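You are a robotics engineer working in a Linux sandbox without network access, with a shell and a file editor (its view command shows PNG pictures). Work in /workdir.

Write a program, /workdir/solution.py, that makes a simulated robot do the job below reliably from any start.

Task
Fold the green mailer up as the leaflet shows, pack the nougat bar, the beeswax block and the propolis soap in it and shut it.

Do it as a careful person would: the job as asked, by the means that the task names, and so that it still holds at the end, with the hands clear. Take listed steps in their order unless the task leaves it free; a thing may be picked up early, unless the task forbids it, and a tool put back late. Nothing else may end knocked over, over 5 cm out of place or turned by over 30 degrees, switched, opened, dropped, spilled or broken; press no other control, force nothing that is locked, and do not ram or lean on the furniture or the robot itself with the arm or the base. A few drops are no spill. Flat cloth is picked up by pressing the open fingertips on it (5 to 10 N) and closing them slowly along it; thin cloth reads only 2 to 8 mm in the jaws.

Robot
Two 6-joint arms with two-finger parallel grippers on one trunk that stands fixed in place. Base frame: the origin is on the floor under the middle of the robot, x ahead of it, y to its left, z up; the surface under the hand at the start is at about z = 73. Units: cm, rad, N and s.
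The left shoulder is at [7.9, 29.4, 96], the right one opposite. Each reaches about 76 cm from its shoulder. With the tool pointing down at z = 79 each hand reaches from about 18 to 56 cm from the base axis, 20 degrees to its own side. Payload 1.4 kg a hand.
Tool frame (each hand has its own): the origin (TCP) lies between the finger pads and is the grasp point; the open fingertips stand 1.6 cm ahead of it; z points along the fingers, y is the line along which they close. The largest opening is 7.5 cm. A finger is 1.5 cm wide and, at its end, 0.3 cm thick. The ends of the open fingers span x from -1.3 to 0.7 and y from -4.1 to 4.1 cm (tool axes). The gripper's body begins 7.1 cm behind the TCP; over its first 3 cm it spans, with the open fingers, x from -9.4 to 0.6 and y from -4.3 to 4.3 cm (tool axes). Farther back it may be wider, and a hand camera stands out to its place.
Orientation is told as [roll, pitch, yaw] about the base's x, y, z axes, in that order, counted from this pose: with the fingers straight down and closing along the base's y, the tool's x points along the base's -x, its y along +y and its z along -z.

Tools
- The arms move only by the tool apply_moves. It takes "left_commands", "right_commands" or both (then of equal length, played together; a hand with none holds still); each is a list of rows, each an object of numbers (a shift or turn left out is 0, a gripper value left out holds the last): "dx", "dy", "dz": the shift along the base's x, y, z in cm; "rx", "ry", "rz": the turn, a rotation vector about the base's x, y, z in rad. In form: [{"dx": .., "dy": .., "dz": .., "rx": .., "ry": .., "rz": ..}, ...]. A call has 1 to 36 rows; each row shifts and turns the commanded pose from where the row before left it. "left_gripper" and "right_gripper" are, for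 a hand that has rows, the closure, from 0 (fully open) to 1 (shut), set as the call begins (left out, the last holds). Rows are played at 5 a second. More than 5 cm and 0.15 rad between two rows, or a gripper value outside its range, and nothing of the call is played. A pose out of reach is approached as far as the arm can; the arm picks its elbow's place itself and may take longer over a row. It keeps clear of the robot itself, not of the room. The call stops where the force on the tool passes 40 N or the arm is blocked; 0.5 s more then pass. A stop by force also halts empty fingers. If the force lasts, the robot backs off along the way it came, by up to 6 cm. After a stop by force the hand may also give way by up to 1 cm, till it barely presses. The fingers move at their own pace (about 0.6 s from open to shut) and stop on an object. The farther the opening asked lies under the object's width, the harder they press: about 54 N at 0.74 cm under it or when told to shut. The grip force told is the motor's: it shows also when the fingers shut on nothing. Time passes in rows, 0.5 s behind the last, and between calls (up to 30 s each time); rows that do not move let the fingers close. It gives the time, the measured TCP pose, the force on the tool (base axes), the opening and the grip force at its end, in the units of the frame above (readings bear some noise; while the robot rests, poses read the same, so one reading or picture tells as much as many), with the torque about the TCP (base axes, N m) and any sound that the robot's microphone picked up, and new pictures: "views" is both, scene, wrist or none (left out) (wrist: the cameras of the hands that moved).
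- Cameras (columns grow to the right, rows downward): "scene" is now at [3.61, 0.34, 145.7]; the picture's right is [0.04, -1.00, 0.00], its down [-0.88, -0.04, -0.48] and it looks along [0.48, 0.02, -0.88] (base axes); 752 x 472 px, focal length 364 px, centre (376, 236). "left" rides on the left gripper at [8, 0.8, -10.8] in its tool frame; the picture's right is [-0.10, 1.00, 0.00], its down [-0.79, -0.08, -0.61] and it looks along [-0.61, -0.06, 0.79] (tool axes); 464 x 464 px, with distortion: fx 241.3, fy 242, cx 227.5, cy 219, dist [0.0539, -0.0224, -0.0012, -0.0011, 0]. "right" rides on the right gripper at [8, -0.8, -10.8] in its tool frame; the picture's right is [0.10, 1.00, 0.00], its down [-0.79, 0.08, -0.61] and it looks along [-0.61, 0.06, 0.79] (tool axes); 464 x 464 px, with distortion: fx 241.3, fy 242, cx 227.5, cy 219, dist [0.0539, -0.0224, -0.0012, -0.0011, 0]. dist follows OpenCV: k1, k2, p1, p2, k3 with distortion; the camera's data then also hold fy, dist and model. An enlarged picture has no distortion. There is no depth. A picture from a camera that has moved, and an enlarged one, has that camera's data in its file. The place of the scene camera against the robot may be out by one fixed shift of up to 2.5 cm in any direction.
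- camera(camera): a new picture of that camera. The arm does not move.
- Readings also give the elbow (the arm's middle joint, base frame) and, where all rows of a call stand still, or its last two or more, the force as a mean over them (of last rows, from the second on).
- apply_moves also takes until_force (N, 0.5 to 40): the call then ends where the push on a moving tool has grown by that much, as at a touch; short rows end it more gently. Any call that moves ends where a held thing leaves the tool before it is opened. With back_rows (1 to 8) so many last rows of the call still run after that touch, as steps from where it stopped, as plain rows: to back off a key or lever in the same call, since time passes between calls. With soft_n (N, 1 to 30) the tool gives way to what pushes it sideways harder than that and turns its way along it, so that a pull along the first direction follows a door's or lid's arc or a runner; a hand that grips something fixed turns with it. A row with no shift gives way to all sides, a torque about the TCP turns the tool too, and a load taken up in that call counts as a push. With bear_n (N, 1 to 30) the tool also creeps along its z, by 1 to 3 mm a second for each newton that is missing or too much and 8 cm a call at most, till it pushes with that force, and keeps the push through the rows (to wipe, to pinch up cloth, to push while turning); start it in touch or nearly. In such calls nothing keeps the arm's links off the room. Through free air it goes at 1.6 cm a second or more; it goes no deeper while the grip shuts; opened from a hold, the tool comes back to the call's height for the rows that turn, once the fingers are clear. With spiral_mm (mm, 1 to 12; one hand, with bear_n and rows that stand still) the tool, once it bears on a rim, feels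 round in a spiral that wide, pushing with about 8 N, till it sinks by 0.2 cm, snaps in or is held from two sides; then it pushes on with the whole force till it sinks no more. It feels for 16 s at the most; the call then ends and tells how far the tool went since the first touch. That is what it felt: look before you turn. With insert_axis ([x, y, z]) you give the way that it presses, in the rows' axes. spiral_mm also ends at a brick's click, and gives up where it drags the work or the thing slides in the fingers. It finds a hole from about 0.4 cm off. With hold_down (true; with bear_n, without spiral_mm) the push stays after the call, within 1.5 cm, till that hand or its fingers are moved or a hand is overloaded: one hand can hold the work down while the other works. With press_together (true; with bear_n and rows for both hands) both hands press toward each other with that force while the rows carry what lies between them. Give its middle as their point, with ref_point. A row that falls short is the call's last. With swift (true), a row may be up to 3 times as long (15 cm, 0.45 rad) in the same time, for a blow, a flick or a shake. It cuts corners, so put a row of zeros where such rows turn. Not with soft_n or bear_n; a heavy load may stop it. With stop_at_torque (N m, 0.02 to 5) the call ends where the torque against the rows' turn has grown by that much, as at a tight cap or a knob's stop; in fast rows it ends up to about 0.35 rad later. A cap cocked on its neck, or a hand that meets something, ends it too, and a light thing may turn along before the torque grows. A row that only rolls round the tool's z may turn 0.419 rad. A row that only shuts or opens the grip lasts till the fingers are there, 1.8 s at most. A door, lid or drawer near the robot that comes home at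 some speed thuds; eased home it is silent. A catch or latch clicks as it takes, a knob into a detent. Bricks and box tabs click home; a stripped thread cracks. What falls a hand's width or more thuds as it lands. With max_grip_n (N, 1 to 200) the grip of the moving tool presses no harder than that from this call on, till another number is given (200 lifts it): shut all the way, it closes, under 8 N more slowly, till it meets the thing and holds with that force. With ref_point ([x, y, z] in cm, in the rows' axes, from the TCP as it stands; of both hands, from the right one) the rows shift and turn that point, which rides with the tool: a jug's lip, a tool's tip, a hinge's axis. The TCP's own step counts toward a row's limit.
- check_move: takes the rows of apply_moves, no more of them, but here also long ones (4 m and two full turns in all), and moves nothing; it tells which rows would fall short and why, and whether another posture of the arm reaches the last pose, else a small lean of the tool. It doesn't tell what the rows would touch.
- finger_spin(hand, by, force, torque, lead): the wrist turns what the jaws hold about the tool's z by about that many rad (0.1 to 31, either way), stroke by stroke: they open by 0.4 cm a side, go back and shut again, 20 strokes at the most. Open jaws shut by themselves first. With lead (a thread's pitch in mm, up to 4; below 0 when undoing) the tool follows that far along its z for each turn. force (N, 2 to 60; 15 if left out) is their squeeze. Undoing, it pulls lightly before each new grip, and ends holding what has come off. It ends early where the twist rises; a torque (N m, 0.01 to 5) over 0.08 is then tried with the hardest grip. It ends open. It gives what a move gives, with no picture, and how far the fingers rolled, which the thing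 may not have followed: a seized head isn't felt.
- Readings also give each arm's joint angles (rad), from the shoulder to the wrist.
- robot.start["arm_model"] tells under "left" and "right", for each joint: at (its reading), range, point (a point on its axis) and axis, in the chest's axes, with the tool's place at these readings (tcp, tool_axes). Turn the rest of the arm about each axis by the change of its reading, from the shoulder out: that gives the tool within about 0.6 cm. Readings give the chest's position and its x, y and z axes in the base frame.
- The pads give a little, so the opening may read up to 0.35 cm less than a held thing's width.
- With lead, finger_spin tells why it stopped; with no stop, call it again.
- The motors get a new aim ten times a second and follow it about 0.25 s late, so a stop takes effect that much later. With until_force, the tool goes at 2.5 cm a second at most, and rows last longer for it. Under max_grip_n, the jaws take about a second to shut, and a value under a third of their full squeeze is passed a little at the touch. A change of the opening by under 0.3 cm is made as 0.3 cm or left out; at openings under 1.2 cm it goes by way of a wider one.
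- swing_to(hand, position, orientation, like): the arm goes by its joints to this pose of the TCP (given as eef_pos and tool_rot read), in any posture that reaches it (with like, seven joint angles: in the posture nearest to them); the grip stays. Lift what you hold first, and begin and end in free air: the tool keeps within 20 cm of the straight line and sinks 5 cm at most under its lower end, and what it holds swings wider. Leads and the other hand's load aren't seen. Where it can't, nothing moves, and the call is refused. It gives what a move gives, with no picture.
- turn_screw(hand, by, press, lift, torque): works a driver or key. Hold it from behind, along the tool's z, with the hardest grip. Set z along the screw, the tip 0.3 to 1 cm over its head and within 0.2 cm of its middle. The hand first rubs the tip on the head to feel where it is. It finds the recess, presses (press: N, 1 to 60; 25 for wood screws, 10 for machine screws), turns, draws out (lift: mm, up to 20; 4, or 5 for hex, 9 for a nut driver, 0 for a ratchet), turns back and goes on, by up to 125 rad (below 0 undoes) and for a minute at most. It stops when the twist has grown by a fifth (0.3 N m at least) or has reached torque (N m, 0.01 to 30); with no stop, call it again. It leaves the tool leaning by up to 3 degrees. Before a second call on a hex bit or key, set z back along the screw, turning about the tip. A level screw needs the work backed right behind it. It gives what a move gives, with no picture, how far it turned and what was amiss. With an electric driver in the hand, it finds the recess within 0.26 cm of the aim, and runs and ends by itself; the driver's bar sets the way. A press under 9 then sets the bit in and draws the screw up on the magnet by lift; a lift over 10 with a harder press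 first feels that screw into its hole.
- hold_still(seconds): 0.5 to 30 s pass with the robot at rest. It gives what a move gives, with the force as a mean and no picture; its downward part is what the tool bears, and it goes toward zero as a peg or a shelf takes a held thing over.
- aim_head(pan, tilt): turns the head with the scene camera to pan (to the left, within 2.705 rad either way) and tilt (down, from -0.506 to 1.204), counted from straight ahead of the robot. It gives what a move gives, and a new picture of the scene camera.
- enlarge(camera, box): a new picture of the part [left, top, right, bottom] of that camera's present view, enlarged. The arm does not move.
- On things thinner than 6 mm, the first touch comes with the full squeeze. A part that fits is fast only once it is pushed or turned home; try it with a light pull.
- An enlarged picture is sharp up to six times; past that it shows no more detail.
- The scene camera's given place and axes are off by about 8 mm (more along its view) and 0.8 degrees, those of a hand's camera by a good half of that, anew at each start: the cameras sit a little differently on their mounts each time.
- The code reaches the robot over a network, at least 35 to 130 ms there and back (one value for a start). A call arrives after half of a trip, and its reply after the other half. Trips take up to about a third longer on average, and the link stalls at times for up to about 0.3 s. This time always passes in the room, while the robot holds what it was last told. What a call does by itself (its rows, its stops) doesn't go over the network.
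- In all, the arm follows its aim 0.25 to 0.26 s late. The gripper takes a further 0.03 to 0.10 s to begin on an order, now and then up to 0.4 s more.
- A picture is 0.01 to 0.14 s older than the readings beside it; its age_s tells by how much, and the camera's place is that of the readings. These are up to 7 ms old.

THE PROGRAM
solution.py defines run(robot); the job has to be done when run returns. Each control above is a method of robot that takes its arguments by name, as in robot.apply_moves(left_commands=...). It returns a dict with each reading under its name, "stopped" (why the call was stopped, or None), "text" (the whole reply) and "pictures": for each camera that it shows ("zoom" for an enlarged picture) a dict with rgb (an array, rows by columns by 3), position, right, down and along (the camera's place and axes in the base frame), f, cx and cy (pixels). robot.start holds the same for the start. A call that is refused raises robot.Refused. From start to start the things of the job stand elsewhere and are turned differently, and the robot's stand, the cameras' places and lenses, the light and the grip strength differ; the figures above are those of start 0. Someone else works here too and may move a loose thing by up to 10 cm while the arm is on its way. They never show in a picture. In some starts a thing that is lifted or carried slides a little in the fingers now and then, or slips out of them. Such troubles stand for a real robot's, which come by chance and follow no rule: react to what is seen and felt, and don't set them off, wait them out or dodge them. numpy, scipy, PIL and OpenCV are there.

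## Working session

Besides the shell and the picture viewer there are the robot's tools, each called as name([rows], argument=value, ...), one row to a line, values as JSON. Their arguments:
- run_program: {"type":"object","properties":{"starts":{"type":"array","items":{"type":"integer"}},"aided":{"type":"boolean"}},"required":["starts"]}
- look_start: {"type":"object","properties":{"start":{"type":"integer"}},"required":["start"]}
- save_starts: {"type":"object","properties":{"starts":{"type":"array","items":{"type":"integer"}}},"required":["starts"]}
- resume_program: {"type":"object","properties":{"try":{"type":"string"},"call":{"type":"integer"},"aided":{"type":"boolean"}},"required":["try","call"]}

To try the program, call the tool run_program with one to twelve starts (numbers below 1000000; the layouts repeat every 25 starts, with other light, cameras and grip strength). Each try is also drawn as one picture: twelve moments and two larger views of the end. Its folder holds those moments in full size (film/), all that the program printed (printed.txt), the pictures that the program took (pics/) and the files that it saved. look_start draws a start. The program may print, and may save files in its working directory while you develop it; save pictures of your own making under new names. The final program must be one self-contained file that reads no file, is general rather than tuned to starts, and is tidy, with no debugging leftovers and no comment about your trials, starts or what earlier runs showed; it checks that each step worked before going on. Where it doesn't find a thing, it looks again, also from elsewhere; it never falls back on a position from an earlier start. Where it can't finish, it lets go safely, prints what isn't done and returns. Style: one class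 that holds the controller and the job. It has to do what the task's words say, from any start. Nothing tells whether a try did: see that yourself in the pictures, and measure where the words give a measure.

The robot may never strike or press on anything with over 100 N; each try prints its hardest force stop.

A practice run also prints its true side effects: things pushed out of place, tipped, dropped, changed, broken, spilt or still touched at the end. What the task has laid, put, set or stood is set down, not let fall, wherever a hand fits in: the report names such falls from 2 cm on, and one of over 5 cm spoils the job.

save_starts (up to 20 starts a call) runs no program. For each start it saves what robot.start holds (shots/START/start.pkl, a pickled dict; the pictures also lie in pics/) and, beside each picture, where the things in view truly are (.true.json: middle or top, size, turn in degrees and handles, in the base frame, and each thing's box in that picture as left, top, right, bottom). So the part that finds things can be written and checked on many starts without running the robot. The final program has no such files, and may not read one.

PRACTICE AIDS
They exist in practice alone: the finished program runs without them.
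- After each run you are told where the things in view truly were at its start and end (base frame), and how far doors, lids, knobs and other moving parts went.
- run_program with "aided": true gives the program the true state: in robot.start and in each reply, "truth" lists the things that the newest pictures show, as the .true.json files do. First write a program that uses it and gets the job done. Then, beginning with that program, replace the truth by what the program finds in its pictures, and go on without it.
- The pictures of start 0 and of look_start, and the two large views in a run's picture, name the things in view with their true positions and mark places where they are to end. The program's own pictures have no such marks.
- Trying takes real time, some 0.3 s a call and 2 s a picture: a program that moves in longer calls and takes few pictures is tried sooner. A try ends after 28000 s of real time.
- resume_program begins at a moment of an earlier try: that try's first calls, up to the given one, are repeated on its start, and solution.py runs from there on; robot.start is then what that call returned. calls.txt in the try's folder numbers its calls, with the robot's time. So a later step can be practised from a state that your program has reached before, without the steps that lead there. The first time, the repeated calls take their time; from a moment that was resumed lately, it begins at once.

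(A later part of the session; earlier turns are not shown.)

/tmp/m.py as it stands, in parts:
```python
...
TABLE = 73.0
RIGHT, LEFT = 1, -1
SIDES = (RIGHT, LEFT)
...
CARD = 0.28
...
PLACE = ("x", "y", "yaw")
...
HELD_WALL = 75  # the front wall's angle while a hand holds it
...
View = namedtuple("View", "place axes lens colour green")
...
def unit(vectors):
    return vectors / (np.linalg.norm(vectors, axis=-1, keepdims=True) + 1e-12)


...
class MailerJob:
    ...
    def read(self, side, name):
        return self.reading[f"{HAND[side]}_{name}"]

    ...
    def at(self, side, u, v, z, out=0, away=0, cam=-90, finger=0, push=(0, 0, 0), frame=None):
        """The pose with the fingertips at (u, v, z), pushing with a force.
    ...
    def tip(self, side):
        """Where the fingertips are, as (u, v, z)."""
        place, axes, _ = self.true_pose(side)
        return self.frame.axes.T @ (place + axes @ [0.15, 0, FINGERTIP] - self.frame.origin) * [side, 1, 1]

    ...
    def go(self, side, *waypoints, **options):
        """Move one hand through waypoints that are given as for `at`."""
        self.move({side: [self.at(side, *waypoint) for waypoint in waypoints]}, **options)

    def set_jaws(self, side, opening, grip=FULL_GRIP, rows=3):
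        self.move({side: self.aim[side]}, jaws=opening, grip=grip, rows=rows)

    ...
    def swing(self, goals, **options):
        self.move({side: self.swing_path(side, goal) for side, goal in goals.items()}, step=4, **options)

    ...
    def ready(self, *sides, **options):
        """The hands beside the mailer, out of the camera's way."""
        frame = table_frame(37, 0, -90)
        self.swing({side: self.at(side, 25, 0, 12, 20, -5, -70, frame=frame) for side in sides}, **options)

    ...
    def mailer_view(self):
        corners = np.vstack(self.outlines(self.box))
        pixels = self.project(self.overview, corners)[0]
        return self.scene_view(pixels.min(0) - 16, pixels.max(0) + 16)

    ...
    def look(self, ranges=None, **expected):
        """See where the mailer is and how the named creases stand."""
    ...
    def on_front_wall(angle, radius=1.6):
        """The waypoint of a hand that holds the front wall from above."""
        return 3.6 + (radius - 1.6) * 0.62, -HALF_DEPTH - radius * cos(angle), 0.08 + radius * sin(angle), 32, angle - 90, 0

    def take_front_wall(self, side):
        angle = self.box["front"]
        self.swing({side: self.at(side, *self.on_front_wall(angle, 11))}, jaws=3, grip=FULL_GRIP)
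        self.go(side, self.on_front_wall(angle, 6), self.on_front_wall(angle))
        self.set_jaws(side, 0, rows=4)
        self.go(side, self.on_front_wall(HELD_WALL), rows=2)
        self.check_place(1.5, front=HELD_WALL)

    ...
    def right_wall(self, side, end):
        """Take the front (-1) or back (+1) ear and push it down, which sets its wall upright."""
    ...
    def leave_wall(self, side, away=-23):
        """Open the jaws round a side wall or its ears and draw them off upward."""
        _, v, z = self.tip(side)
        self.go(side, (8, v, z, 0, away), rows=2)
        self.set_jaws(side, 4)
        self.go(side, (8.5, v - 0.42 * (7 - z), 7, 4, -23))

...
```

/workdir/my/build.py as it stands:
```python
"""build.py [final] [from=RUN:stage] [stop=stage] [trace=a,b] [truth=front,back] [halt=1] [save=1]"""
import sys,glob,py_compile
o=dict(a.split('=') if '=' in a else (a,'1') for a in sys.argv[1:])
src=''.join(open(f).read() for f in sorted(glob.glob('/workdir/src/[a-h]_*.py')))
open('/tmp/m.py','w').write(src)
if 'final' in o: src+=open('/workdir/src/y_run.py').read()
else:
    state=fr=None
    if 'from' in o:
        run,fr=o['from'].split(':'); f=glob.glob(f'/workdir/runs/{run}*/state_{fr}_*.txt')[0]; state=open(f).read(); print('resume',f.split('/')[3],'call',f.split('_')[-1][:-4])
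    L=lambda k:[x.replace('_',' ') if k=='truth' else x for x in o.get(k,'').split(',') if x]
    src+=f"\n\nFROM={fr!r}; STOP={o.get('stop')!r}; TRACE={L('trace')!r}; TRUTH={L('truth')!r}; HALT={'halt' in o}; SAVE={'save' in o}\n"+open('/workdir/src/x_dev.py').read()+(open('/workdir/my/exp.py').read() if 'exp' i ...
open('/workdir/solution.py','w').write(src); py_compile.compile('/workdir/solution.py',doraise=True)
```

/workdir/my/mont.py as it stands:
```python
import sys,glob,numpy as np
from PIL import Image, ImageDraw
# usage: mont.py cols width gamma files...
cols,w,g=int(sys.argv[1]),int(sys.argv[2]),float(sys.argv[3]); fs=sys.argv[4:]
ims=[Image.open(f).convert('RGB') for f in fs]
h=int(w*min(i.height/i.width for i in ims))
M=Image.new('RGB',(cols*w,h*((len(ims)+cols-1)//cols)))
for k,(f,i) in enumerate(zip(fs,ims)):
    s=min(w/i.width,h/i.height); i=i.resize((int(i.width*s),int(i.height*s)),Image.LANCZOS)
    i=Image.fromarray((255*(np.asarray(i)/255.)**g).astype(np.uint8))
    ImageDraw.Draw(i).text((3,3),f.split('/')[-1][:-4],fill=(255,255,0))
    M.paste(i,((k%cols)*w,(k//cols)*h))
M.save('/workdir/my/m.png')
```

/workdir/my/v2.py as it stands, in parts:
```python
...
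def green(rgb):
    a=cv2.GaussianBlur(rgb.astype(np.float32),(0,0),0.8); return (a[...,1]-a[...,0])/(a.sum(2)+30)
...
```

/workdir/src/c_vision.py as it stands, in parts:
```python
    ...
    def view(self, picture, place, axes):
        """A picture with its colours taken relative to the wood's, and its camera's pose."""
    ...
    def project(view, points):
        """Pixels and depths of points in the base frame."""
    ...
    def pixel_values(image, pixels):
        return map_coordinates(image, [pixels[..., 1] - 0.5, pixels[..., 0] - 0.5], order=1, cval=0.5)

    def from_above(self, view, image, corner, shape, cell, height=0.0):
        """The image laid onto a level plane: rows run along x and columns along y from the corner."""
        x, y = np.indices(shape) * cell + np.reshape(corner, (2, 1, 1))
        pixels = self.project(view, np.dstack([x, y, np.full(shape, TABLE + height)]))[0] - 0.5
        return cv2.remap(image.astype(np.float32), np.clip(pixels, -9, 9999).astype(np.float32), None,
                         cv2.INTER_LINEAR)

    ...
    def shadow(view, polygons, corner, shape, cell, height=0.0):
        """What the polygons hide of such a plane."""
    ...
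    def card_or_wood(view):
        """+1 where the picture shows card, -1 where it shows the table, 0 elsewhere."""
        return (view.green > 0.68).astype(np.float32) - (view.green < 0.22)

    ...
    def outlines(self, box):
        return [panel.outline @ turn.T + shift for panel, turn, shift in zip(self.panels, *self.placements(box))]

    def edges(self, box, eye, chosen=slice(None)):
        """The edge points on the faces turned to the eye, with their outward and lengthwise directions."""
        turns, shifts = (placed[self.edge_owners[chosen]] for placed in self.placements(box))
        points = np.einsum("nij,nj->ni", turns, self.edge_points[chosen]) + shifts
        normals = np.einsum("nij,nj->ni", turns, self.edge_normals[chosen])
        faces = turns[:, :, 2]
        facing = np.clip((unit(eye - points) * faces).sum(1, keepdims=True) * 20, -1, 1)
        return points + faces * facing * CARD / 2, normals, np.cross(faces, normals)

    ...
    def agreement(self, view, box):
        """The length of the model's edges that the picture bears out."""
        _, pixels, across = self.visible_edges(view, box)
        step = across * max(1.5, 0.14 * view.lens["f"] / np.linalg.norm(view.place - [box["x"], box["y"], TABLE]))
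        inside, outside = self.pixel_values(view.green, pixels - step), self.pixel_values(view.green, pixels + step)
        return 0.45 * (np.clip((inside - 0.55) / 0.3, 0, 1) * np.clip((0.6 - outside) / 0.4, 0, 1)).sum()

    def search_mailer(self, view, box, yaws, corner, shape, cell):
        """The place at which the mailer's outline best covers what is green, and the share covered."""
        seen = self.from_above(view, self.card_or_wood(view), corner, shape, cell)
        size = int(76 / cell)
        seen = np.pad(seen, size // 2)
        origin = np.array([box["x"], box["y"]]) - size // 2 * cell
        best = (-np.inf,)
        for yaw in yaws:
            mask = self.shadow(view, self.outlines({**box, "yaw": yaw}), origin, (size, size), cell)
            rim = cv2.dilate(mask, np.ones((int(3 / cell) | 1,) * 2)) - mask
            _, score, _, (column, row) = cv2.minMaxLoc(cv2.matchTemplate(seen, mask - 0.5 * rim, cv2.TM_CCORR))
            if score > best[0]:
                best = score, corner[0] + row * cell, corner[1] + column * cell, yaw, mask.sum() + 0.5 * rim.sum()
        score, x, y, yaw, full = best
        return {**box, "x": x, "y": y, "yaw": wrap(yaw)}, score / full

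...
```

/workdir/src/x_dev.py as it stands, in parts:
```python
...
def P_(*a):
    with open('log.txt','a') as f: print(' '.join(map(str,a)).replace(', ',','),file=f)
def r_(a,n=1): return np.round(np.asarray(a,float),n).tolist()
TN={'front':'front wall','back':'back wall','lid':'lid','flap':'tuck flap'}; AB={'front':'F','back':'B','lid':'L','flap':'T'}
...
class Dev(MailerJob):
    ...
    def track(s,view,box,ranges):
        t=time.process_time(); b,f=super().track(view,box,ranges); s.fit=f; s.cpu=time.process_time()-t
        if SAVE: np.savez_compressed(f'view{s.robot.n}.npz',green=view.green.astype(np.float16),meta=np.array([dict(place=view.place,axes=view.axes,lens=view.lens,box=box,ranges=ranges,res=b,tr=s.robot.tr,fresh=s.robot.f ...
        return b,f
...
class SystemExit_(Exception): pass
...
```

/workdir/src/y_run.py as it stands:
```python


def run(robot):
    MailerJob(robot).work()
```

```bash
cd /workdir && ls runs/085*/pics | tail -5; python my/mont.py 1 640 0.7 $(ls runs/085*/pics/*zoom.png | tail -4 | head -1)
```

```text
229_zoom.png
230_zoom.json
230_zoom.png
231_scene.json
231_scene.png
```

View /workdir/my/m.png

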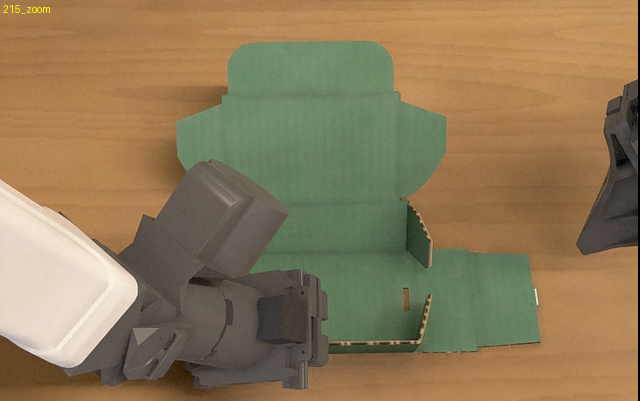

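```bash
cd /workdir && python - <<'E'
p='/workdir/src/c_vision.py'; s=open(p).read()
s=s.replace('''    def search_mailer(self''','''    def cut_edges_seen(self, view, lines, box):
        """The length of the model's cut edges that show as brown lines on the green."""
        points, normals, _ = self.edges(box, view.place, thickness=0)
        facing = self.edge_is_cut & ((normals * unit(points - view.place)).sum(1) < -0.4)
        return 0.45 * self.pixel_values(lines, self.project(view, points[facing])[0]).sum()

    def search_mailer(self''')
s=s.replace("def edges(self, box, eye, chosen=slice(None)):","def edges(self, box, eye, chosen=slice(None), thickness=CARD):").replace("faces * facing * CARD / 2","faces * facing * thickness / 2")
s=s.replace('''        seen = self.from_above(view, self.card_or_wood(view), corner, shape, cell)

        def score(box):
            covered = self.shadow(view, self.outlines(box), corner, shape, cell)
            return (covered * seen).sum() * cell ** 2 + 0.5 * self.agreement(view, box)
''','''        width = int(0.6 * view.lens["f"] / np.linalg.norm(view.place - [box["x"], box["y"], TABLE])) | 1
        closed = cv2.morphologyEx(view.green, cv2.MORPH_CLOSE, cv2.getStructuringElement(cv2.MORPH_ELLIPSE, (width,) * 2))
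        lines = cv2.GaussianBlur(np.clip((closed - view.green - 0.15) * 2, 0, 1) * (closed > 0.68), (0, 0), width / 8)
        seen = self.from_above(view, self.card_or_wood(view._replace(green=closed)), corner, shape, cell)

        def score(box):
            covered = self.shadow(view, self.outlines(box), corner, shape, cell)
            return ((covered * seen).sum() * cell ** 2 + 0.5 * self.agreement(view, box)
                    + 2 * self.cut_edges_seen(view, lines, box))
''')
open(p,'w').write(s)
E
cat > my/tt.py <<'E'
import sys,pickle,glob,time,numpy as np
sys.path.insert(0,'/tmp'); from m import *
exec(open('/workdir/src/x_dev.py').read().split('class Rec')[0].split("def r_")[1].join(['def r_','']))
class R: pass
r=R(); r.start=pickle.load(open('/workdir/shots/0/start.pkl','rb')); j=MailerJob(r)
def load(f):
    z=np.load(f,allow_pickle=True); m=z['meta'][0]; return View(m['place'],m['axes'],m['lens'],None,z['green'].astype(np.float32)),m
if __name__=='__main__':
  for f in sorted(sum((glob.glob('/workdir/runs/'+a+'.npz') for a in sys.argv[1:]),[])):
    v,m=load(f)
    if not m['ranges']: continue
    t=time.time(); b,fit=j.track(v,m['box'],m['ranges'])
    print(f[14:],f'{fit:.2f} {time.time()-t:.1f}s',r_([b[k]-m['res'][k] for k in PLACE]),*(f"{AB[k]}={b[k]:.0f}/"+(f"{m['tr'][TN[k]]['now']:.0f}" if TN[k] in m['fresh'] else '?') for k in m['ranges']))
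E
python my/build.py && python my/tt.py '085*/view*'
```

```text
085_start40/view130.npz 0.99 0.3s [0.0, 0.0, 0.0] F=73/73 B=15/15
085_start40/view138.npz 0.99 0.2s [0.0, 0.0, 0.0] B=15/15
085_start40/view148.npz 0.99 0.5s [0.0, 0.0, 0.0] B=66/66 L=-15/-16 F=73/73
085_start40/view166.npz 0.99 0.4s [-0.0, -0.0, 0.0] F=71/? B=64/? L=-16/?
085_start40/view181.npz 1.00 0.6s [0.0, 0.0, -0.0] B=57/58 Rfe=74/73 Rbe=70/?
085_start40/view187.npz 0.99 0.6s [0.0, 0.0, -0.1] B=57/58 Rfe=77/76 Rbe=70/?
085_start40/view193.npz 0.99 0.6s [0.0, 0.0, -0.0] B=57/58 Rfe=79/78 Rbe=70/?
```

```bash
cd /workdir && python my/build.py halt save from=085:fold_ears_and_sides
```

```text
resume 085_start40 call 166
```

resume_program(try="085_start40", call=166, aided=true)

```text
start 40: the program ran to its end; ended at 383 s after 103 calls; force stops 0; side effects: parcel left front ear is still touched; parcel left back ear is still touched; parcel right side is still touched; parcel right inner is still touched; picture: runs/086_start40/film.png
truly, at the start (base frame, cm): green mailer middle [45.6, -4.2, 73.1], turned -12.0 degrees; nougat bar middle [41.9, 25.3, 73.8], turned 0.0 degrees; green mailer inside top [45.6, -3.8, 73.3], turned -12.0 degrees; beeswax block middle [56.5, 21.8, 73.8], turned 171.0 degrees; propolis soap middle [33.4, -20.3, 73.9], turned -162.0 degrees; green mailer left front ear middle [34.4, -8.9, 73.1], turned to -0.0 degrees (shut 90.0, open 0.0); green mailer left inner wall middle [29.7, -0.9, 73.1], turned to 0.0 degrees (shut 90.0, open 0.0); green mailer left wall top middle [32.3, -1.5, 73.1], turned to -0.0 degrees (shut 90.0, open 0.0); green mailer left outer wall middle [35.0, -2.0, 73.1], turned to -0.0 degrees (shut 90.0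, open 0.0); green mailer left back ear middle [37.2, 4.6, 73.1], turned to 0.0 degrees (shut 90.0, open 0.0); green mailer front wall middle [44.1, -11.0, 73.1], turned to 0.0 degrees (shut 90.0, open 0.0); green mailer back wall middle [47.0, 2.8, 73.1], turned to -0.0 degrees (shut 90.0, open 0.0); green mailer left lid wing middle [39.7, 11.4, 73.1], turned to 0.0 degrees (shut 90.0, open 0.0); green mailer right front ear middle [53.9, -12.9, 73.1], turned to -0.0 degrees (shut 90.0, open 0.0); green mailer lid middle [48.4, 9.5, 73.1], turned to -0.0 degrees (shut 90.0, open 0.0); green mailer right outer wall middle [56.1, -6.3, 73.1], turned to -0.0 degrees (shut 90.0, open 0.0)
truly, at the end (base frame, cm): green mailer middle [38.6, 0.5, 73.1], turned -90.0 degrees; nougat bar middle [39.2, 37.4, 73.8], turned -15.0 degrees; green mailer inside top [39.0, 0.5, 73.3], turned -90.0 degrees; propolis soap middle [39.5, -36.2, 73.9], turned -164.0 degrees; green mailer right inner wall middle [38.6, -7.2, 75.9], turned to 112.0 degrees (shut 90.0, open 0.0); green mailer right outer wall middle [38.6, -7.8, 75.6], turned to 90.3 degrees (shut 90.0, open 0.0); green mailer right wall top middle [38.6, -7.5, 78.1], turned to 67.9 degrees (shut 90.0, open 0.0); green mailer left front ear middle [36.0, 8.5, 75.3], turned to 90.6 degrees (shut 90.0, open 0.0); green mailer right front ear middle [36.0, -7.5, 75.3], turned to 89.7 degrees (shut 90.0, open 0.0); green mailer left outer wall middle [38.6, 11.1, 73.9], turned to 18.9 degrees (shut 90.0, open 0.0); green mailer right back ear middle [41.5, -7.5, 75.6], turned to 89.7 degrees (shut 90.0, open 0.0); green mailer left back ear middle [41.5, 8.5, 75.6], turned to 90.6 degrees (shut 90.0, open 0.0); green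 mailer left wall top middle [38.6, 13.7, 74.8], turned to 1.2 degrees (shut 90.0, open 0.0); green mailer left inner wall middle [38.6, 16.2, 75.8], turned to 1.2 degrees (shut 90.0, open 0.0); green mailer front wall middle [34.0, 0.5, 75.5], turned to 91.8 degrees (shut 90.0, open 0.0); green mailer right lid wing middle [45.4, -8.4, 82.1], turned to -1.5 degrees (shut 90.0, open 0.0)
truly, parts that move: green mailer left front ear turns from 90 (shut) to 0 (open) degrees: -0 at the start, -14.9 to 145.8 on the way, 90.6 at the end; green mailer left inner wall turns from 90 (shut) to 0 (open) degrees: 0 at the start, 0 to 7.3 on the way, 1.2 at the end; green mailer left wall top turns from 90 (shut) to 0 (open) degrees: -0 at the start, -0 to 8.5 on the way, 1.2 at the end; green mailer left outer wall turns from 90 (shut) to 0 (open) degrees: -0 at the start, -0 to 84.7 on the way, 18.9 at the end; green mailer left back ear turns from 90 (shut) to 0 (open) degrees: 0 at the start, -5.9 to 130.6 on the way, 90.6 at the end; green mailer front wall turns from 90 (shut) to 0 (open) degrees: 0 at the start, 0 to 142.4 on the way, 91.8 at the end; green mailer back wall turns from 90 (shut) to 0 (open) degrees: -0 at the start, -0 to 138.3 on the way, 85.5 at the end; green mailer left lid wing turns from 90 (shut) to 0 (open) degrees: 0 at the start, 0 to 0.2 on the way, 0.2 at the end
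stopped: the right side wall did not click; not done: fold the mailer, pack the nougat bar, pack the beeswax block, pack the propolis soap, shut the mailer
```

```bash
cd /workdir && cut -c1-200 runs/086*/log.txt | head -60
```

```text
== fold_ears_and_sides call 166 t 0
 L171 take_front_wall:1166 [38.8,-0.2,-89.8] 0.99 d[0.7,-0.6,0.2]
 L181 fold_ears:1195 [39.0,0.3,-88.8] 1.00 d[0.7,-0.5,-0.8] B=58/59 Rfe=75/75
 L185 fold_ears_and_sides:1224 [39.0,0.2,-89.2] 0.99 d[0.7,-0.6,-0.2]
 L190 take_front_wall:1166 [39.1,0.5,-89.2] 1.00 d[0.7,-0.5,-0.2]
 L200 fold_ears:1195 [39.3,0.1,-90.7] 0.99 d[0.7,-0.4,-0.7] B=58/59 Lfe=74/73
 L207 raise_side:1210 [39.4,-0.0,-91.3] 0.99 d[0.7,-0.4,-1.3] Lo=40/40
 L211 fold_ears_and_sides:1224 [39.4,-0.1,-90.9] 0.99 d[0.7,-0.5,-0.9]
 L216 take_front_wall:1166 [39.5,-0.3,-90.8] 1.00 d[0.7,-0.6,-0.8]
 L223 raise_side:1210 [39.6,-0.3,-90.4] 0.99 d[0.7,-0.5,-0.4] Ro=42/41
 L227 fold_ears_and_sides:1224 [39.6,-0.3,-90.6] 0.99 d[0.7,-0.5,-0.6]
== lock_sides call 227 t 323.0
 L232 take_front_wall:1166 [39.6,-0.4,-90.6] 1.00 d[0.7,-0.6,-0.6]
 L254 square_walls:1263 [39.8,-0.2,-90.8] 0.95 d[0.7,-0.5,-0.8] t2 F=91/92 B=85/86 Lo(40/19)
 LET GO 267 Failure('the right side wall did not click')
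d[1.2,-0.7,-0.8] Lo(40/19) Rt(90/68) Ri(90/112)
END 268 382.8 5
F=92 Lfe=91 Lbe=91 Lo=19 Lt=1 Li=1 Rfe=90 Rbe=90 Ro=90 Rt=68 Ri=112
```

```bash
cd /workdir && sed -n 1,22p runs/063_start15/log.txt | sed -E "s/ (Lbe|Lfe|Rbe|Rfe)=(8[0-9]|9[0-9])\??//g" | cut -c1-175; python my/build.py halt from=086:lock_sides trace=roll_side,square_walls,right_wall truth=front,back,right_outer,right_top,right_inner
```

```text
ear [8.17,2.6,3.2] e [0.2,-0.1,0.2] F [3,-4,1] oth [3.5,-5.0,1.7] [1,0,0] | M[0.1,0.1,0.3] 0 t1 B=56 F=74 Lbe=64 Lfe=75 Lo=41 Rfe=72 Ro=40
down [7.97,1.39,1.48] e [-0.0,-0.1,0.0] F [0,1,10] oth [3.7,-5.0,1.7] [0,0,-1] | M[0.0,0.0,0.2] -1 t1 B=88 F=74 Lbe=62 Lfe=75 Lo=11 Rfe=72 Ro=40
round [8.63,1.76,1.07] e [-0.2,0.1,0.3] F [2,-3,2] oth [8.0,1.5,1.5] [0,1,10] | M[0.0,0.0,0.1] 0 t0 B=88 F=72? Lbe=63 Lfe=75 Lo=9 Rfe=72 Ro=40
light [7.94,0.58,0.71] e [-0.1,0.1,0.0] F [1,-1,0] oth [8.0,1.5,1.5] [1,1,9] | M[0.0,0.0,0.2] 0 t0 B=88 F=72? Lo=24 Rfe=72 Ro=40
0.29 7.3
rel [8.6,-0.91,7.08] e [0.1,-0.1,0.1] F [-2,3,-1] oth [7.9,0.6,0.8] [1,0,0] | M[0.1,0.1,0.2] 1 t0 B=86? F=72? Lo=24 Rbe=77 Rfe=72 Ro=34
ear [8.13,-2.49,2.84] e [0.1,-0.1,0.2] F [3,-2,2] oth [7.9,0.7,0.8] [-1,2,0] | M[0.4,0.1,0.1] 0 t0 B=86? F=68 Lo=24 Rbe=77 Ro=33
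down [8.21,-1.87,1.63] e [0.2,-0.3,0.2] F [1,-2,13] oth [8.0,0.5,0.7] [0,0,0] | M[0.2,-0.2,0.2] 1 t0 B=86? F=92 Lo=24 Rbe=76 Ro=31
free [13.88,-1.13,11.17] e [-0.1,-0.1,0.2] F [0,2,0] oth [7.9,0.8,0.8] [1,-1,1] | M[0.3,-0.1,0.3] -1 t2 B=85 F=91 Lo=24
pinch [7.95,0.0,1.84] e [-0.0,-0.0,0.1] F [-2,1,-3] oth [8.2,0.4,0.7] [2,0,0] | M[-0.1,-0.2,0.3] 1 t1 B=85? F=91 Lo=24 Ri=111 Ro=90 Rt=69
0.9 18.8
1.0 [7.93,-0.09,1.55] e [0.0,-0.1,0.5] F [1,-3,6] oth [8.2,0.4,0.7] [1,1,0] | M[-0.1,-0.3,0.2] 1 t0 B=85? F=91 Lo=24 Ri=111 Ro=90 Rt=69
0.5 [7.98,-0.07,1.38] e [0.1,-0.1,0.9] F [0,-2,20] oth [8.3,0.3,0.7] [0,-1,0] | M[-0.1,-0.3,0.2] 1 t0 B=85? F=91 Lo=24 Ri=109 Ro=90 Rt=71
[249.4]  r:[8.0,-0.05,1.2] e[0.1,-0.1,1.2] F[1,-5,24] w0.9  <heard=click> | M[-0.1,-0.3,0.2] 1 t0 B=85? F=91 Lo=24 Ri=100 Ro=90 Rt=81
0 [8.0,-0.05,1.2] e [0.1,-0.1,1.2] F [1,-5,24] oth [8.3,0.3,0.7] [0,0,1] | M[-0.1,-0.3,0.2] 1 t0 B=85? F=91 Lo=24 Ri=100 Ro=90 Rt=81
free [13.69,-0.43,11.02] e [-0.0,0.0,0.0] F [-1,1,0] oth [8.1,0.2,1.5] [-1,0,0] | M[0.0,0.0,0.2] 0 t0 B=88 F=91 Ri=99 Ro=90 Rt=81
pinch [7.95,0.03,1.62] e [0.1,0.0,-0.1] F [-3,2,-4] oth [8.2,0.0,1.5] [-1,0,2] | M[0.2,-0.2,0.2] 0 t0 B=88? F=89 Li=109 Lo=90 Lt=72 Ri=99 Ro=90 Rt=81
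0.9 18.8
1.0 [8.04,-0.08,1.5] e [0.2,-0.1,0.5] F [1,-4,9] oth [8.1,0.1,1.5] [-1,1,0] | M[0.1,-0.2,0.2] 1 t0 B=88? F=89 Li=109 Lo=90 Lt=72 Ri=99 Ro=90 Rt=81
0.5 [8.08,-0.11,1.32] e [0.2,-0.1,0.8] F [4,-6,20] oth [8.1,0.1,1.5] [0,0,0] | M[0.1,-0.2,0.2] 1 t0 B=88? F=89 Li=100 Lo=90 Lt=80 Ri=99 Ro=90 Rt=81
[272.4]  l:[8.12,0.02,0.91] e[-0.3,0.0,0.9] F[-3,-5,22] w0.9  <heard=click> | M[0.1,-0.2,0.2] 0 t0 B=88? F=89 Li=92 Lo=90 Lt=88 Ri=99 Ro=90 Rt=81
0 [8.12,0.02,0.91] e [0.3,0.0,0.9] F [3,-5,22] oth [8.2,0.1,1.5] [1,-1,0] | M[0.1,-0.2,0.2] 0 t0 B=88? F=89 Li=92 Lo=90 Lt=88 Ri=99 Ro=90 Rt=81
resume 086_start40 call 227
```

resume_program(try="086_start40", call=227, aided=true)

```text
start 40: the program ran to its end; ended at 365 s after 44 calls; force stops 0; side effects: parcel left front ear is still touched; parcel left back ear is still touched; picture: runs/087_start40/film.png
truly, at the start (base frame, cm): green mailer middle [45.6, -4.2, 73.1], turned -12.0 degrees; nougat bar middle [41.9, 25.3, 73.8], turned 0.0 degrees; green mailer inside top [45.6, -3.8, 73.3], turned -12.0 degrees; beeswax block middle [56.5, 21.8, 73.8], turned 171.0 degrees; propolis soap middle [33.4, -20.3, 73.9], turned -162.0 degrees; green mailer left front ear middle [34.4, -8.9, 73.1], turned to -0.0 degrees (shut 90.0, open 0.0); green mailer left inner wall middle [29.7, -0.9, 73.1], turned to 0.0 degrees (shut 90.0, open 0.0); green mailer left wall top middle [32.3, -1.5, 73.1], turned to -0.0 degrees (shut 90.0, open 0.0); green mailer left outer wall middle [35.0, -2.0, 73.1], turned to -0.0 degrees (shut 90.0, open 0.0); green mailer left back ear middle [37.2, 4.6, 73.1], turned to 0.0 degrees (shut 90.0, open 0.0); green mailer front wall middle [44.1, -11.0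, 73.1], turned to 0.0 degrees (shut 90.0, open 0.0); green mailer back wall middle [47.0, 2.8, 73.1], turned to -0.0 degrees (shut 90.0, open 0.0); green mailer left lid wing middle [39.7, 11.4, 73.1], turned to 0.0 degrees (shut 90.0, open 0.0); green mailer right front ear middle [53.9, -12.9, 73.1], turned to -0.0 degrees (shut 90.0, open 0.0); green mailer lid middle [48.4, 9.5, 73.1], turned to -0.0 degrees (shut 90.0, open 0.0); green mailer right outer wall middle [56.1, -6.3, 73.1], turned to -0.0 degrees (shut 90.0, open 0.0)
truly, at the end (base frame, cm): green mailer middle [39.0, 0.3, 73.3], turned -90.0 degrees; nougat bar middle [39.2, 37.4, 73.8], turned -15.0 degrees; green mailer inside top [39.4, 0.3, 73.5], turned -90.0 degrees; beeswax block middle [39.2, 49.3, 73.8], turned 165.0 degrees; propolis soap middle [39.5, -36.2, 73.9], turned -164.0 degrees; green mailer left front ear middle [36.4, 8.3, 75.4], turned to 90.3 degrees (shut 90.0, open 0.0); green mailer left outer wall middle [39.0, 10.9, 74.1], turned to 18.2 degrees (shut 90.0, open 0.0); green mailer left back ear middle [42.4, 8.2, 76.2], turned to 90.3 degrees (shut 90.0, open 0.0); green mailer left wall top middle [39.0, 13.5, 74.9], turned to 1.2 degrees (shut 90.0, open 0.0); green mailer left inner wall middle [39.0, 16.0, 75.9], turned to 1.3 degrees (shut 90.0, open 0.0); green mailer front wall middle [34.4, 0.3, 75.5], turned to 92.0 degrees (shut 90.0, open 0.0); green mailer back wall middle [44.3, 0.3, 75.8], turned to 72.1 degrees (shut 90.0, open 0.0); green mailer right inner wall middle [38.8, -14.4, 77.8], turned to 1.3 degrees (shut 90.0, open 0.0); green mailer left lid wing middle [47.5, 9.1, 82.0], turned to 0.2 degrees (shut 90.0, open 0.0); green mailer right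 wall top middle [38.9, -12.3, 76.2], turned to 1.3 degrees (shut 90.0, open 0.0); green mailer lid middle [47.4, 0.2, 81.9], turned to -16.9 degrees (shut 90.0, open 0.0)
truly, parts that move: green mailer left front ear turns from 90 (shut) to 0 (open) degrees: -0 at the start, -3.8 to 145.8 on the way, 90.3 at the end; green mailer left inner wall turns from 90 (shut) to 0 (open) degrees: 0 at the start, 0 to 7.3 on the way, 1.3 at the end; green mailer left wall top turns from 90 (shut) to 0 (open) degrees: -0 at the start, -0 to 8.5 on the way, 1.2 at the end; green mailer left outer wall turns from 90 (shut) to 0 (open) degrees: -0 at the start, -0 to 84.7 on the way, 18.2 at the end; green mailer left back ear turns from 90 (shut) to 0 (open) degrees: 0 at the start, -3.7 to 130.6 on the way, 90.3 at the end; green mailer front wall turns from 90 (shut) to 0 (open) degrees: 0 at the start, 0 to 93.2 on the way, 92 at the end; green mailer back wall turns from 90 (shut) to 0 (open) degrees: -0 at the start, -0 to 88.1 on the way, 72.1 at the end; green mailer left lid wing turns from 90 (shut) to 0 (open) degrees: 0 at the start, 0 to 0.2 on the way, 0.2 at the end
stopped: the walls do not stand upright; not done: fold the mailer, pack the nougat bar, pack the beeswax block, pack the propolis soap, shut the mailer
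```

```bash
cd /workdir && cut -c1-200 runs/087*/log.txt | head -60
```

```text
== lock_sides call 227 t 0
 L232 take_front_wall:1166 [39.6,-0.5,-90.6] 1.00 d[0.7,-0.6,-0.6]
  234 square_walls:1248 r[11.6,1.0,10.0] e[-0.4,-0.0,0.0] F[1,-4,1] w0.0 F=74 Ro=41 Rt=1 Ri=1
  236 right_wall:1233 r[8.3,3.0,3.3] e[-0.2,0.1,0.2] F[-1,2,0] w4.0 F=74 B=51 Ro=41 Rt=1 Ri=1
  238 right_wall:1234 r[7.9,3.0,3.2] e[-0.2,-0.0,0.1] F[3,-4,1] w0.2 F=74 B=51 Ro=41 Rt=1 Ri=1
  240 right_wall:1235 r[7.8,1.6,1.4] e[-0.2,0.0,-0.1] F[1,-1,10] w0.2 F=74 B=88 Ro=41 Rt=1 Ri=1
  242 square_walls:1250 l[3.7,-4.9,1.5] e[-0.1,0.2,-0.1] F[0,-1,0] w3.0 F=73 B=88 Ro=41 Rt=1 Ri=1
  244 square_walls:1251 l[8.8,1.7,0.7] e[-0.0,0.1,-0.1] F[1,-2,2] w5.0 Ro=41 Rt=1 Ri=1
  246 square_walls:1253 l[8.3,1.8,0.7] e[0.3,0.2,0.0] F[4,-1,2] w0.7 Ro=41 Rt=1 Ri=1
  248 square_walls:1254 l[8.1,0.9,0.6] e[0.1,0.4,-0.1] F[0,0,-1] w0.7 Ro=41 Rt=1 Ri=1
  250 square_walls:1255 l[8.1,0.9,0.6] e[0.1,0.4,-0.1] F[0,-1,0] w0.2 Ro=41 Rt=1 Ri=1
  252 square_walls:1256 l[8.1,0.9,0.6] e[0.1,0.3,-0.1] F[2,-2,0] w0.3 Ro=41 Rt=1 Ri=1
  257 right_wall:1233 r[8.1,-2.2,2.6] e[-0.4,0.1,-0.0] F[1,-3,1] w4.0 F=71 Ro=36 Rt=1 Ri=1
  259 right_wall:1234 r[7.9,-2.4,2.6] e[-0.1,-0.0,-0.0] F[4,-1,2] w0.2 F=71 Ro=36 Rt=1 Ri=1
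  261 right_wall:1235 r[8.0,-1.8,1.6] e[-0.0,-0.2,0.1] F[1,-6,16] w0.2 F=93 Ro=34 Rt=1 Ri=1
  263 square_walls:1260 l[8.1,0.7,0.5] e[0.1,0.2,-0.2] F[-1,2,0] w0.2 F=93 Ro=34 Rt=1 Ri=1
  268 square_walls:1262 r[20.7,0.1,10.1] e[-0.3,0.1,0.1] F[-1,-4,1] w4.0 F=92 B=72 Rt=1 Ri=1
 L269 square_walls:1263 [39.7,-0.3,-90.9] 0.96 d[0.7,-0.6,-0.9] t2 F=91/92 B=71/72 Lo(40/18)
 LET GO 269 Failure('the walls do not stand upright')
d[0.7,-0.6,-0.9] t2 Lo(40/18)
END 270 364.4 5
F=92 B=72 L=-17 Lfe=90 Lbe=90 Lo=18 Lt=1 Li=1 Lw=0 Rt=1 Ri=1
```

```bash
cd /workdir && cat > my/exp.py <<'E'
def peek(s):
    b,f=MailerJob.track(s,s.mailer_view(),{**s.box},{'back':(55,95)}); t=s.robot.tr['front wall']['now'] if 'front wall' in s.robot.fresh else np.nan
    return f"B{b['back']:.0f}F{t:.0f}"
def square(s,side,N,v1):
    holder=-side; o=[]
    s.take_front_wall(holder); s.swing({side: s.at(side, 12, 1, 10, 10)}); s.right_wall(side, 1); s.set_jaws(holder, 3)
    s.go(holder, s.on_front_wall(HELD_WALL, 9), (13, -2, 10, 15, -30, -60), (9, 0.6, 7, 0, -45),(9, 1.6, 4, 0, -45), (8.8, 1.6, 0.8, 0, -45), jaws=5)
    s.go(holder, (8, 1.6, 0.7, 0, -45), jaws=0.7, rows=4); s.go(holder, (8, v1, 0.7, 0, -35), rows=3); s.set_jaws(holder, 0); s.set_jaws(holder, 0, N, rows=2)
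    W=lambda:f"w{s.read(holder,'width'):.2f}/{s.read(holder,'grasp_force'):.0f}"
    o+=[r_(s.tip(holder)),W(),peek(s)]; s.leave_wall(side); o+=[peek(s)]; s.box['front']=71
    s.right_wall(side,-1); o+=[W(),peek(s)]; s.set_jaws(holder,0); o+=[W(),peek(s)]; s.leave_wall(side); s.go(side,(14,-1,11,25,-10),(21,0,10,45)); o+=[peek(s)]
    P_(N,v1,*o)
    s.set_jaws(holder,4); s.go(holder,(8.5,-.5,7,0,-35),(14,-1,11,25,-10)); s.ready(*SIDES); MailerJob.look(s,{'front':(45,90),'back':(45,90)})
def lock_sides(s):
    s.look=lambda *a,**k:MailerJob.look(s,*a,**k)
    for N,v1 in ((4,.5),(4,.5),(10,.5),(10,.5),(4,0),(10,0),(16,.2),(16,.2)): square(s,RIGHT,N,v1)
    raise SystemExit_()
Dev.lock_sides=lock_sides
E
python my/build.py halt exp from=086:lock_sides
```

```text
resume 086_start40 call 227
```

resume_program(try="086_start40", call=227, aided=true)

```text
start 40: the program ran to its end; ended at 717 s after 281 calls; force stops 0; side effects: none; picture: runs/088_start40/film.png
truly, at the start (base frame, cm): green mailer middle [45.6, -4.2, 73.1], turned -12.0 degrees; nougat bar middle [41.9, 25.3, 73.8], turned 0.0 degrees; green mailer inside top [45.6, -3.8, 73.3], turned -12.0 degrees; beeswax block middle [56.5, 21.8, 73.8], turned 171.0 degrees; propolis soap middle [33.4, -20.3, 73.9], turned -162.0 degrees; green mailer left front ear middle [34.4, -8.9, 73.1], turned to -0.0 degrees (shut 90.0, open 0.0); green mailer left inner wall middle [29.7, -0.9, 73.1], turned to 0.0 degrees (shut 90.0, open 0.0); green mailer left wall top middle [32.3, -1.5, 73.1], turned to -0.0 degrees (shut 90.0, open 0.0); green mailer left outer wall middle [35.0, -2.0, 73.1], turned to -0.0 degrees (shut 90.0, open 0.0); green mailer left back ear middle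 [37.2, 4.6, 73.1], turned to 0.0 degrees (shut 90.0, open 0.0); green mailer front wall middle [44.1, -11.0, 73.1], turned to 0.0 degrees (shut 90.0, open 0.0); green mailer back wall middle [47.0, 2.8, 73.1], turned to -0.0 degrees (shut 90.0, open 0.0); green mailer left lid wing middle [39.7, 11.4, 73.1], turned to 0.0 degrees (shut 90.0, open 0.0); green mailer right front ear middle [53.9, -12.9, 73.1], turned to -0.0 degrees (shut 90.0, open 0.0); green mailer lid middle [48.4, 9.5, 73.1], turned to -0.0 degrees (shut 90.0, open 0.0); green mailer right outer wall middle [56.1, -6.3, 73.1], turned to -0.0 degrees (shut 90.0, open 0.0)
truly, at the end (base frame, cm): green mailer middle [38.6, 8.4, 73.1], turned -90.0 degrees; nougat bar middle [39.2, 37.4, 73.8], turned -15.0 degrees; green mailer inside top [39.0, 8.4, 73.3], turned -90.0 degrees; beeswax block middle [39.2, 49.3, 73.8], turned 165.0 degrees; propolis soap middle [39.5, -36.2, 73.9], turned -164.0 degrees; green mailer left inner wall middle [38.4, 24.1, 75.6], turned to 1.0 degrees (shut 90.0, open 0.0); green mailer left wall top middle [38.5, 21.6, 74.7], turned to 0.9 degrees (shut 90.0, open 0.0); green mailer left front ear middle [35.0, 16.9, 75.8], turned to 73.3 degrees (shut 90.0, open 0.0); green mailer left outer wall middle [38.5, 19.0, 73.9], turned to 17.4 degrees (shut 90.0, open 0.0); green mailer left back ear middle [42.4, 17.2, 75.9], turned to 65.0 degrees (shut 90.0, open 0.0); green mailer left lid wing middle [48.0, 17.3, 81.0], turned to 0.2 degrees (shut 90.0, open 0.0); green mailer right inner wall middle [38.7, -7.0, 76.6], turned to 1.0 degrees (shut 90.0, open 0.0); green mailer front wall middle [33.2, 8.3, 75.4], turned to 73.3 degrees (shut 90.0, open 0.0); green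 mailer lid middle [48.1, 8.4, 81.0], turned to -17.1 degrees (shut 90.0, open 0.0); green mailer back wall middle [44.2, 8.4, 75.4], turned to 66.5 degrees (shut 90.0, open 0.0); green mailer right wall top middle [38.7, -4.6, 75.4], turned to 0.9 degrees (shut 90.0, open 0.0)
truly, parts that move: green mailer left front ear turns from 90 (shut) to 0 (open) degrees: -0 at the start, -0 to 91.5 on the way, 73.3 at the end; green mailer left inner wall turns from 90 (shut) to 0 (open) degrees: 0 at the start, 0 to 1.4 on the way, 1 at the end; green mailer left wall top turns from 90 (shut) to 0 (open) degrees: -0 at the start, -0 to 1.3 on the way, 0.9 at the end; green mailer left outer wall turns from 90 (shut) to 0 (open) degrees: -0 at the start, -0 to 39.3 on the way, 17.4 at the end; green mailer left back ear turns from 90 (shut) to 0 (open) degrees: 0 at the start, 0 to 91.5 on the way, 65 at the end; green mailer front wall turns from 90 (shut) to 0 (open) degrees: 0 at the start, 0 to 93.2 on the way, 73.3 at the end; green mailer back wall turns from 90 (shut) to 0 (open) degrees: -0 at the start, -0 to 89.3 on the way, 66.5 at the end; green mailer left lid wing turns from 90 (shut) to 0 (open) degrees: 0 at the start, 0 to 0.2 on the way, 0.2 at the end
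```

```bash
cd /workdir && cut -c1-200 runs/088*/log.txt | head -30
```

```text
== lock_sides call 227 t 0
4 0.5 [8.0,0.9,0.6] w0.29/7 B86Fnan B84Fnan w0.29/5 B71F93 w0.22/60 B71F93 B71F92
4 0.5 [8.0,0.7,0.6] w0.29/7 B89Fnan B84Fnan w0.29/5 B78F93 w0.22/60 B79F93 B79F92
10 0.5 [8.1,0.6,0.7] w0.25/16 B89Fnan B84Fnan w0.29/11 B69F93 w0.22/60 B69F93 B69F92
10 0.5 [8.2,0.7,0.6] w0.25/14 B89Fnan B85Fnan w0.29/10 B72F93 w0.22/60 B72F93 B72F92
4 0 [8.3,0.0,0.7] w0.29/7 B86Fnan B84Fnan w0.29/5 B83F93 w0.22/60 B83F93 B84F92
10 0 [8.1,-0.0,0.7] w0.25/15 B88Fnan B70F70 w0.29/11 B62F93 w0.22/60 B62F93 B62F90
16 0.2 [8.4,0.3,0.7] w0.25/20 B89Fnan B84Fnan w0.29/18 B87F93 w0.22/60 B87F93 B87F92
16 0.2 [8.3,0.2,0.8] w0.25/20 B88Fnan B84Fnan w0.29/19 B87F93 w0.22/60 B87F93 B87F91
END 507 716.2 5
F=73 B=66 L=-17 Lfe=73 Lbe=65 Lo=17 Lt=1 Li=1 Lw=0 Rt=1 Ri=1
```

```bash
cd /workdir && sed -i 's/for N,v1 in (.*): square(s,RIGHT,N,v1)/for N,v1,d in ((25,.2,1),(25,.2,-1),(200,.2,1),(200,.2,-1),(18,.5,1),(18,-.2,-1),(35,.5,1),(35,-.1,-1)): square(s,d,N,v1)/' my/exp.py && python my/build.py halt exp from=086:lock_sides
```

```text
resume 086_start40 call 227
```

resume_program(try="086_start40", call=227, aided=true)

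```text
start 40: the program ran to its end; ended at 712 s after 281 calls; force stops 0; side effects: none; picture: runs/089_start40/film.png
truly, at the start (base frame, cm): green mailer middle [45.6, -4.2, 73.1], turned -12.0 degrees; nougat bar middle [41.9, 25.3, 73.8], turned 0.0 degrees; green mailer inside top [45.6, -3.8, 73.3], turned -12.0 degrees; beeswax block middle [56.5, 21.8, 73.8], turned 171.0 degrees; propolis soap middle [33.4, -20.3, 73.9], turned -162.0 degrees; green mailer left front ear middle [34.4, -8.9, 73.1], turned to -0.0 degrees (shut 90.0, open 0.0); green mailer left inner wall middle [29.7, -0.9, 73.1], turned to 0.0 degrees (shut 90.0, open 0.0); green mailer left wall top middle [32.3, -1.5, 73.1], turned to -0.0 degrees (shut 90.0, open 0.0); green mailer left outer wall middle [35.0, -2.0, 73.1], turned to -0.0 degrees (shut 90.0, open 0.0); green mailer left back ear middle [37.2, 4.6, 73.1], turned to 0.0 degrees (shut 90.0, open 0.0); green mailer front wall middle [44.1, -11.0, 73.1], turned to 0.0 degrees (shut 90.0, open 0.0); green mailer back wall middle [47.0, 2.8, 73.1], turned to -0.0 degrees (shut 90.0, open 0.0); green mailer left lid wing middle [39.7, 11.4, 73.1], turned to 0.0 degrees (shut 90.0, open 0.0); green mailer right front ear middle [53.9, -12.9, 73.1], turned to -0.0 degrees (shut 90.0, open 0.0); green mailer lid middle [48.4, 9.5, 73.1], turned to -0.0 degrees (shut 90.0, open 0.0); green mailer right outer wall middle [56.1, -6.3, 73.1], turned to -0.0 degrees (shut 90.0, open 0.0)
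truly, at the end (base frame, cm): green mailer middle [40.8, 2.7, 73.1], turned -95.0 degrees; nougat bar middle [39.2, 37.4, 73.8], turned -15.0 degrees; green mailer inside top [41.2, 2.7, 73.3], turned -95.0 degrees; beeswax block middle [39.2, 49.3, 73.8], turned 165.0 degrees; propolis soap middle [39.5, -36.2, 73.9], turned -164.0 degrees; green mailer left inner wall middle [42.2, 18.5, 75.2], turned to 1.0 degrees (shut 90.0, open 0.0); green mailer right inner wall middle [39.4, -13.0, 75.6], turned to 1.0 degrees (shut 90.0, open 0.0); green mailer left wall top middle [42.0, 16.0, 74.5], turned to 0.9 degrees (shut 90.0, open 0.0); green mailer left front ear middle [38.1, 11.6, 75.9], turned to 73.1 degrees (shut 90.0, open 0.0); green mailer right wall top middle [39.6, -10.5, 74.7], turned to 0.9 degrees (shut 90.0, open 0.0); green mailer left outer wall middle [41.8, 13.3, 73.8], turned to 14.9 degrees (shut 90.0, open 0.0); green mailer left back ear middle [45.5, 11.2, 75.9], turned to 65.0 degrees (shut 90.0, open 0.0); green mailer right outer wall middle [39.8, -7.9, 73.9], turned to 17.4 degrees (shut 90.0, open 0.0); green mailer right front ear middle [36.6, -5.4, 75.9], turned to 74.8 degrees (shut 90.0, open 0.0); green mailer right back ear middle [43.9, -6.4, 75.9], turned to 64.9 degrees (shut 90.0, open 0.0); green mailer left lid wing middle [51.1, 10.7, 81.0], turned to -1.2 degrees (shut 90.0, open 0.0)
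truly, parts that move: green mailer left front ear turns from 90 (shut) to 0 (open) degrees: -0 at the start, -0 to 92.6 on the way, 73.1 at the end; green mailer left inner wall turns from 90 (shut) to 0 (open) degrees: 0 at the start, 0 to 1.4 on the way, 1 at the end; green mailer left wall top turns from 90 (shut) to 0 (open) degrees: -0 at the start, -0 to 1.3 on the way, 0.9 at the end; green mailer left outer wall turns from 90 (shut) to 0 (open) degrees: -0 at the start, -0 to 39.3 on the way, 14.9 at the end; green mailer left back ear turns from 90 (shut) to 0 (open) degrees: 0 at the start, 0 to 93 on the way, 65 at the end; green mailer front wall turns from 90 (shut) to 0 (open) degrees: 0 at the start, 0 to 93.1 on the way, 74.5 at the end; green mailer back wall turns from 90 (shut) to 0 (open) degrees: -0 at the start, -0 to 92.3 on the way, 66.7 at the end; green mailer left lid wing turns from 90 (shut) to 0 (open) degrees: 0 at the start, -1.3 to 0.2 on the way, -1.2 at the end
```

```bash
cd /workdir && cut -c1-200 runs/089*/log.txt | head -30
```

```text
== lock_sides call 227 t 0
25 0.2 [8.0,0.6,0.7] w0.25/26 B87Fnan B86Fnan w0.29/28 B87F92 w0.22/60 B87F93 B87F91
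25 0.2 [7.8,0.3,0.7] w0.22/26 B87Fnan B63F71 w0.22/27 B62F81 w0.22/60 B62F81 B63F76
200 0.2 [8.0,0.5,0.8] w0.22/60 B87Fnan B86Fnan w0.22/60 B88F81 w0.22/60 B88F82 B89F80
200 0.2 [7.8,0.3,0.7] w0.22/59 B90Fnan B89F71 w0.25/60 B83F83 w0.22/60 B83F84 B90F83
18 0.5 [8.2,0.6,0.8] w0.25/21 B87Fnan B85F70 w0.29/16 B89F93 w0.22/60 B89F93 B89F91
18 -0.2 [7.6,-0.1,0.7] w0.25/21 B89Fnan B88F72 w0.29/16 B89F93 w0.22/60 B89F93 B90F91
35 0.5 [8.3,0.6,0.8] w0.22/38 B87Fnan B85F71 w0.29/36 B88F88 w0.22/60 B87F89 B89F87
35 -0.1 [7.6,-0.0,0.6] w0.22/36 B88Fnan B88F71 w0.29/36 B90F89 w0.25/60 B90F90 B90F88
END 507 711.4 5
Lfe=73 Lbe=65 Lo=15 Lt=1 Li=1 Lw=-1 Rfe=75 Rbe=65 Ro=17 Rt=1 Ri=1
```

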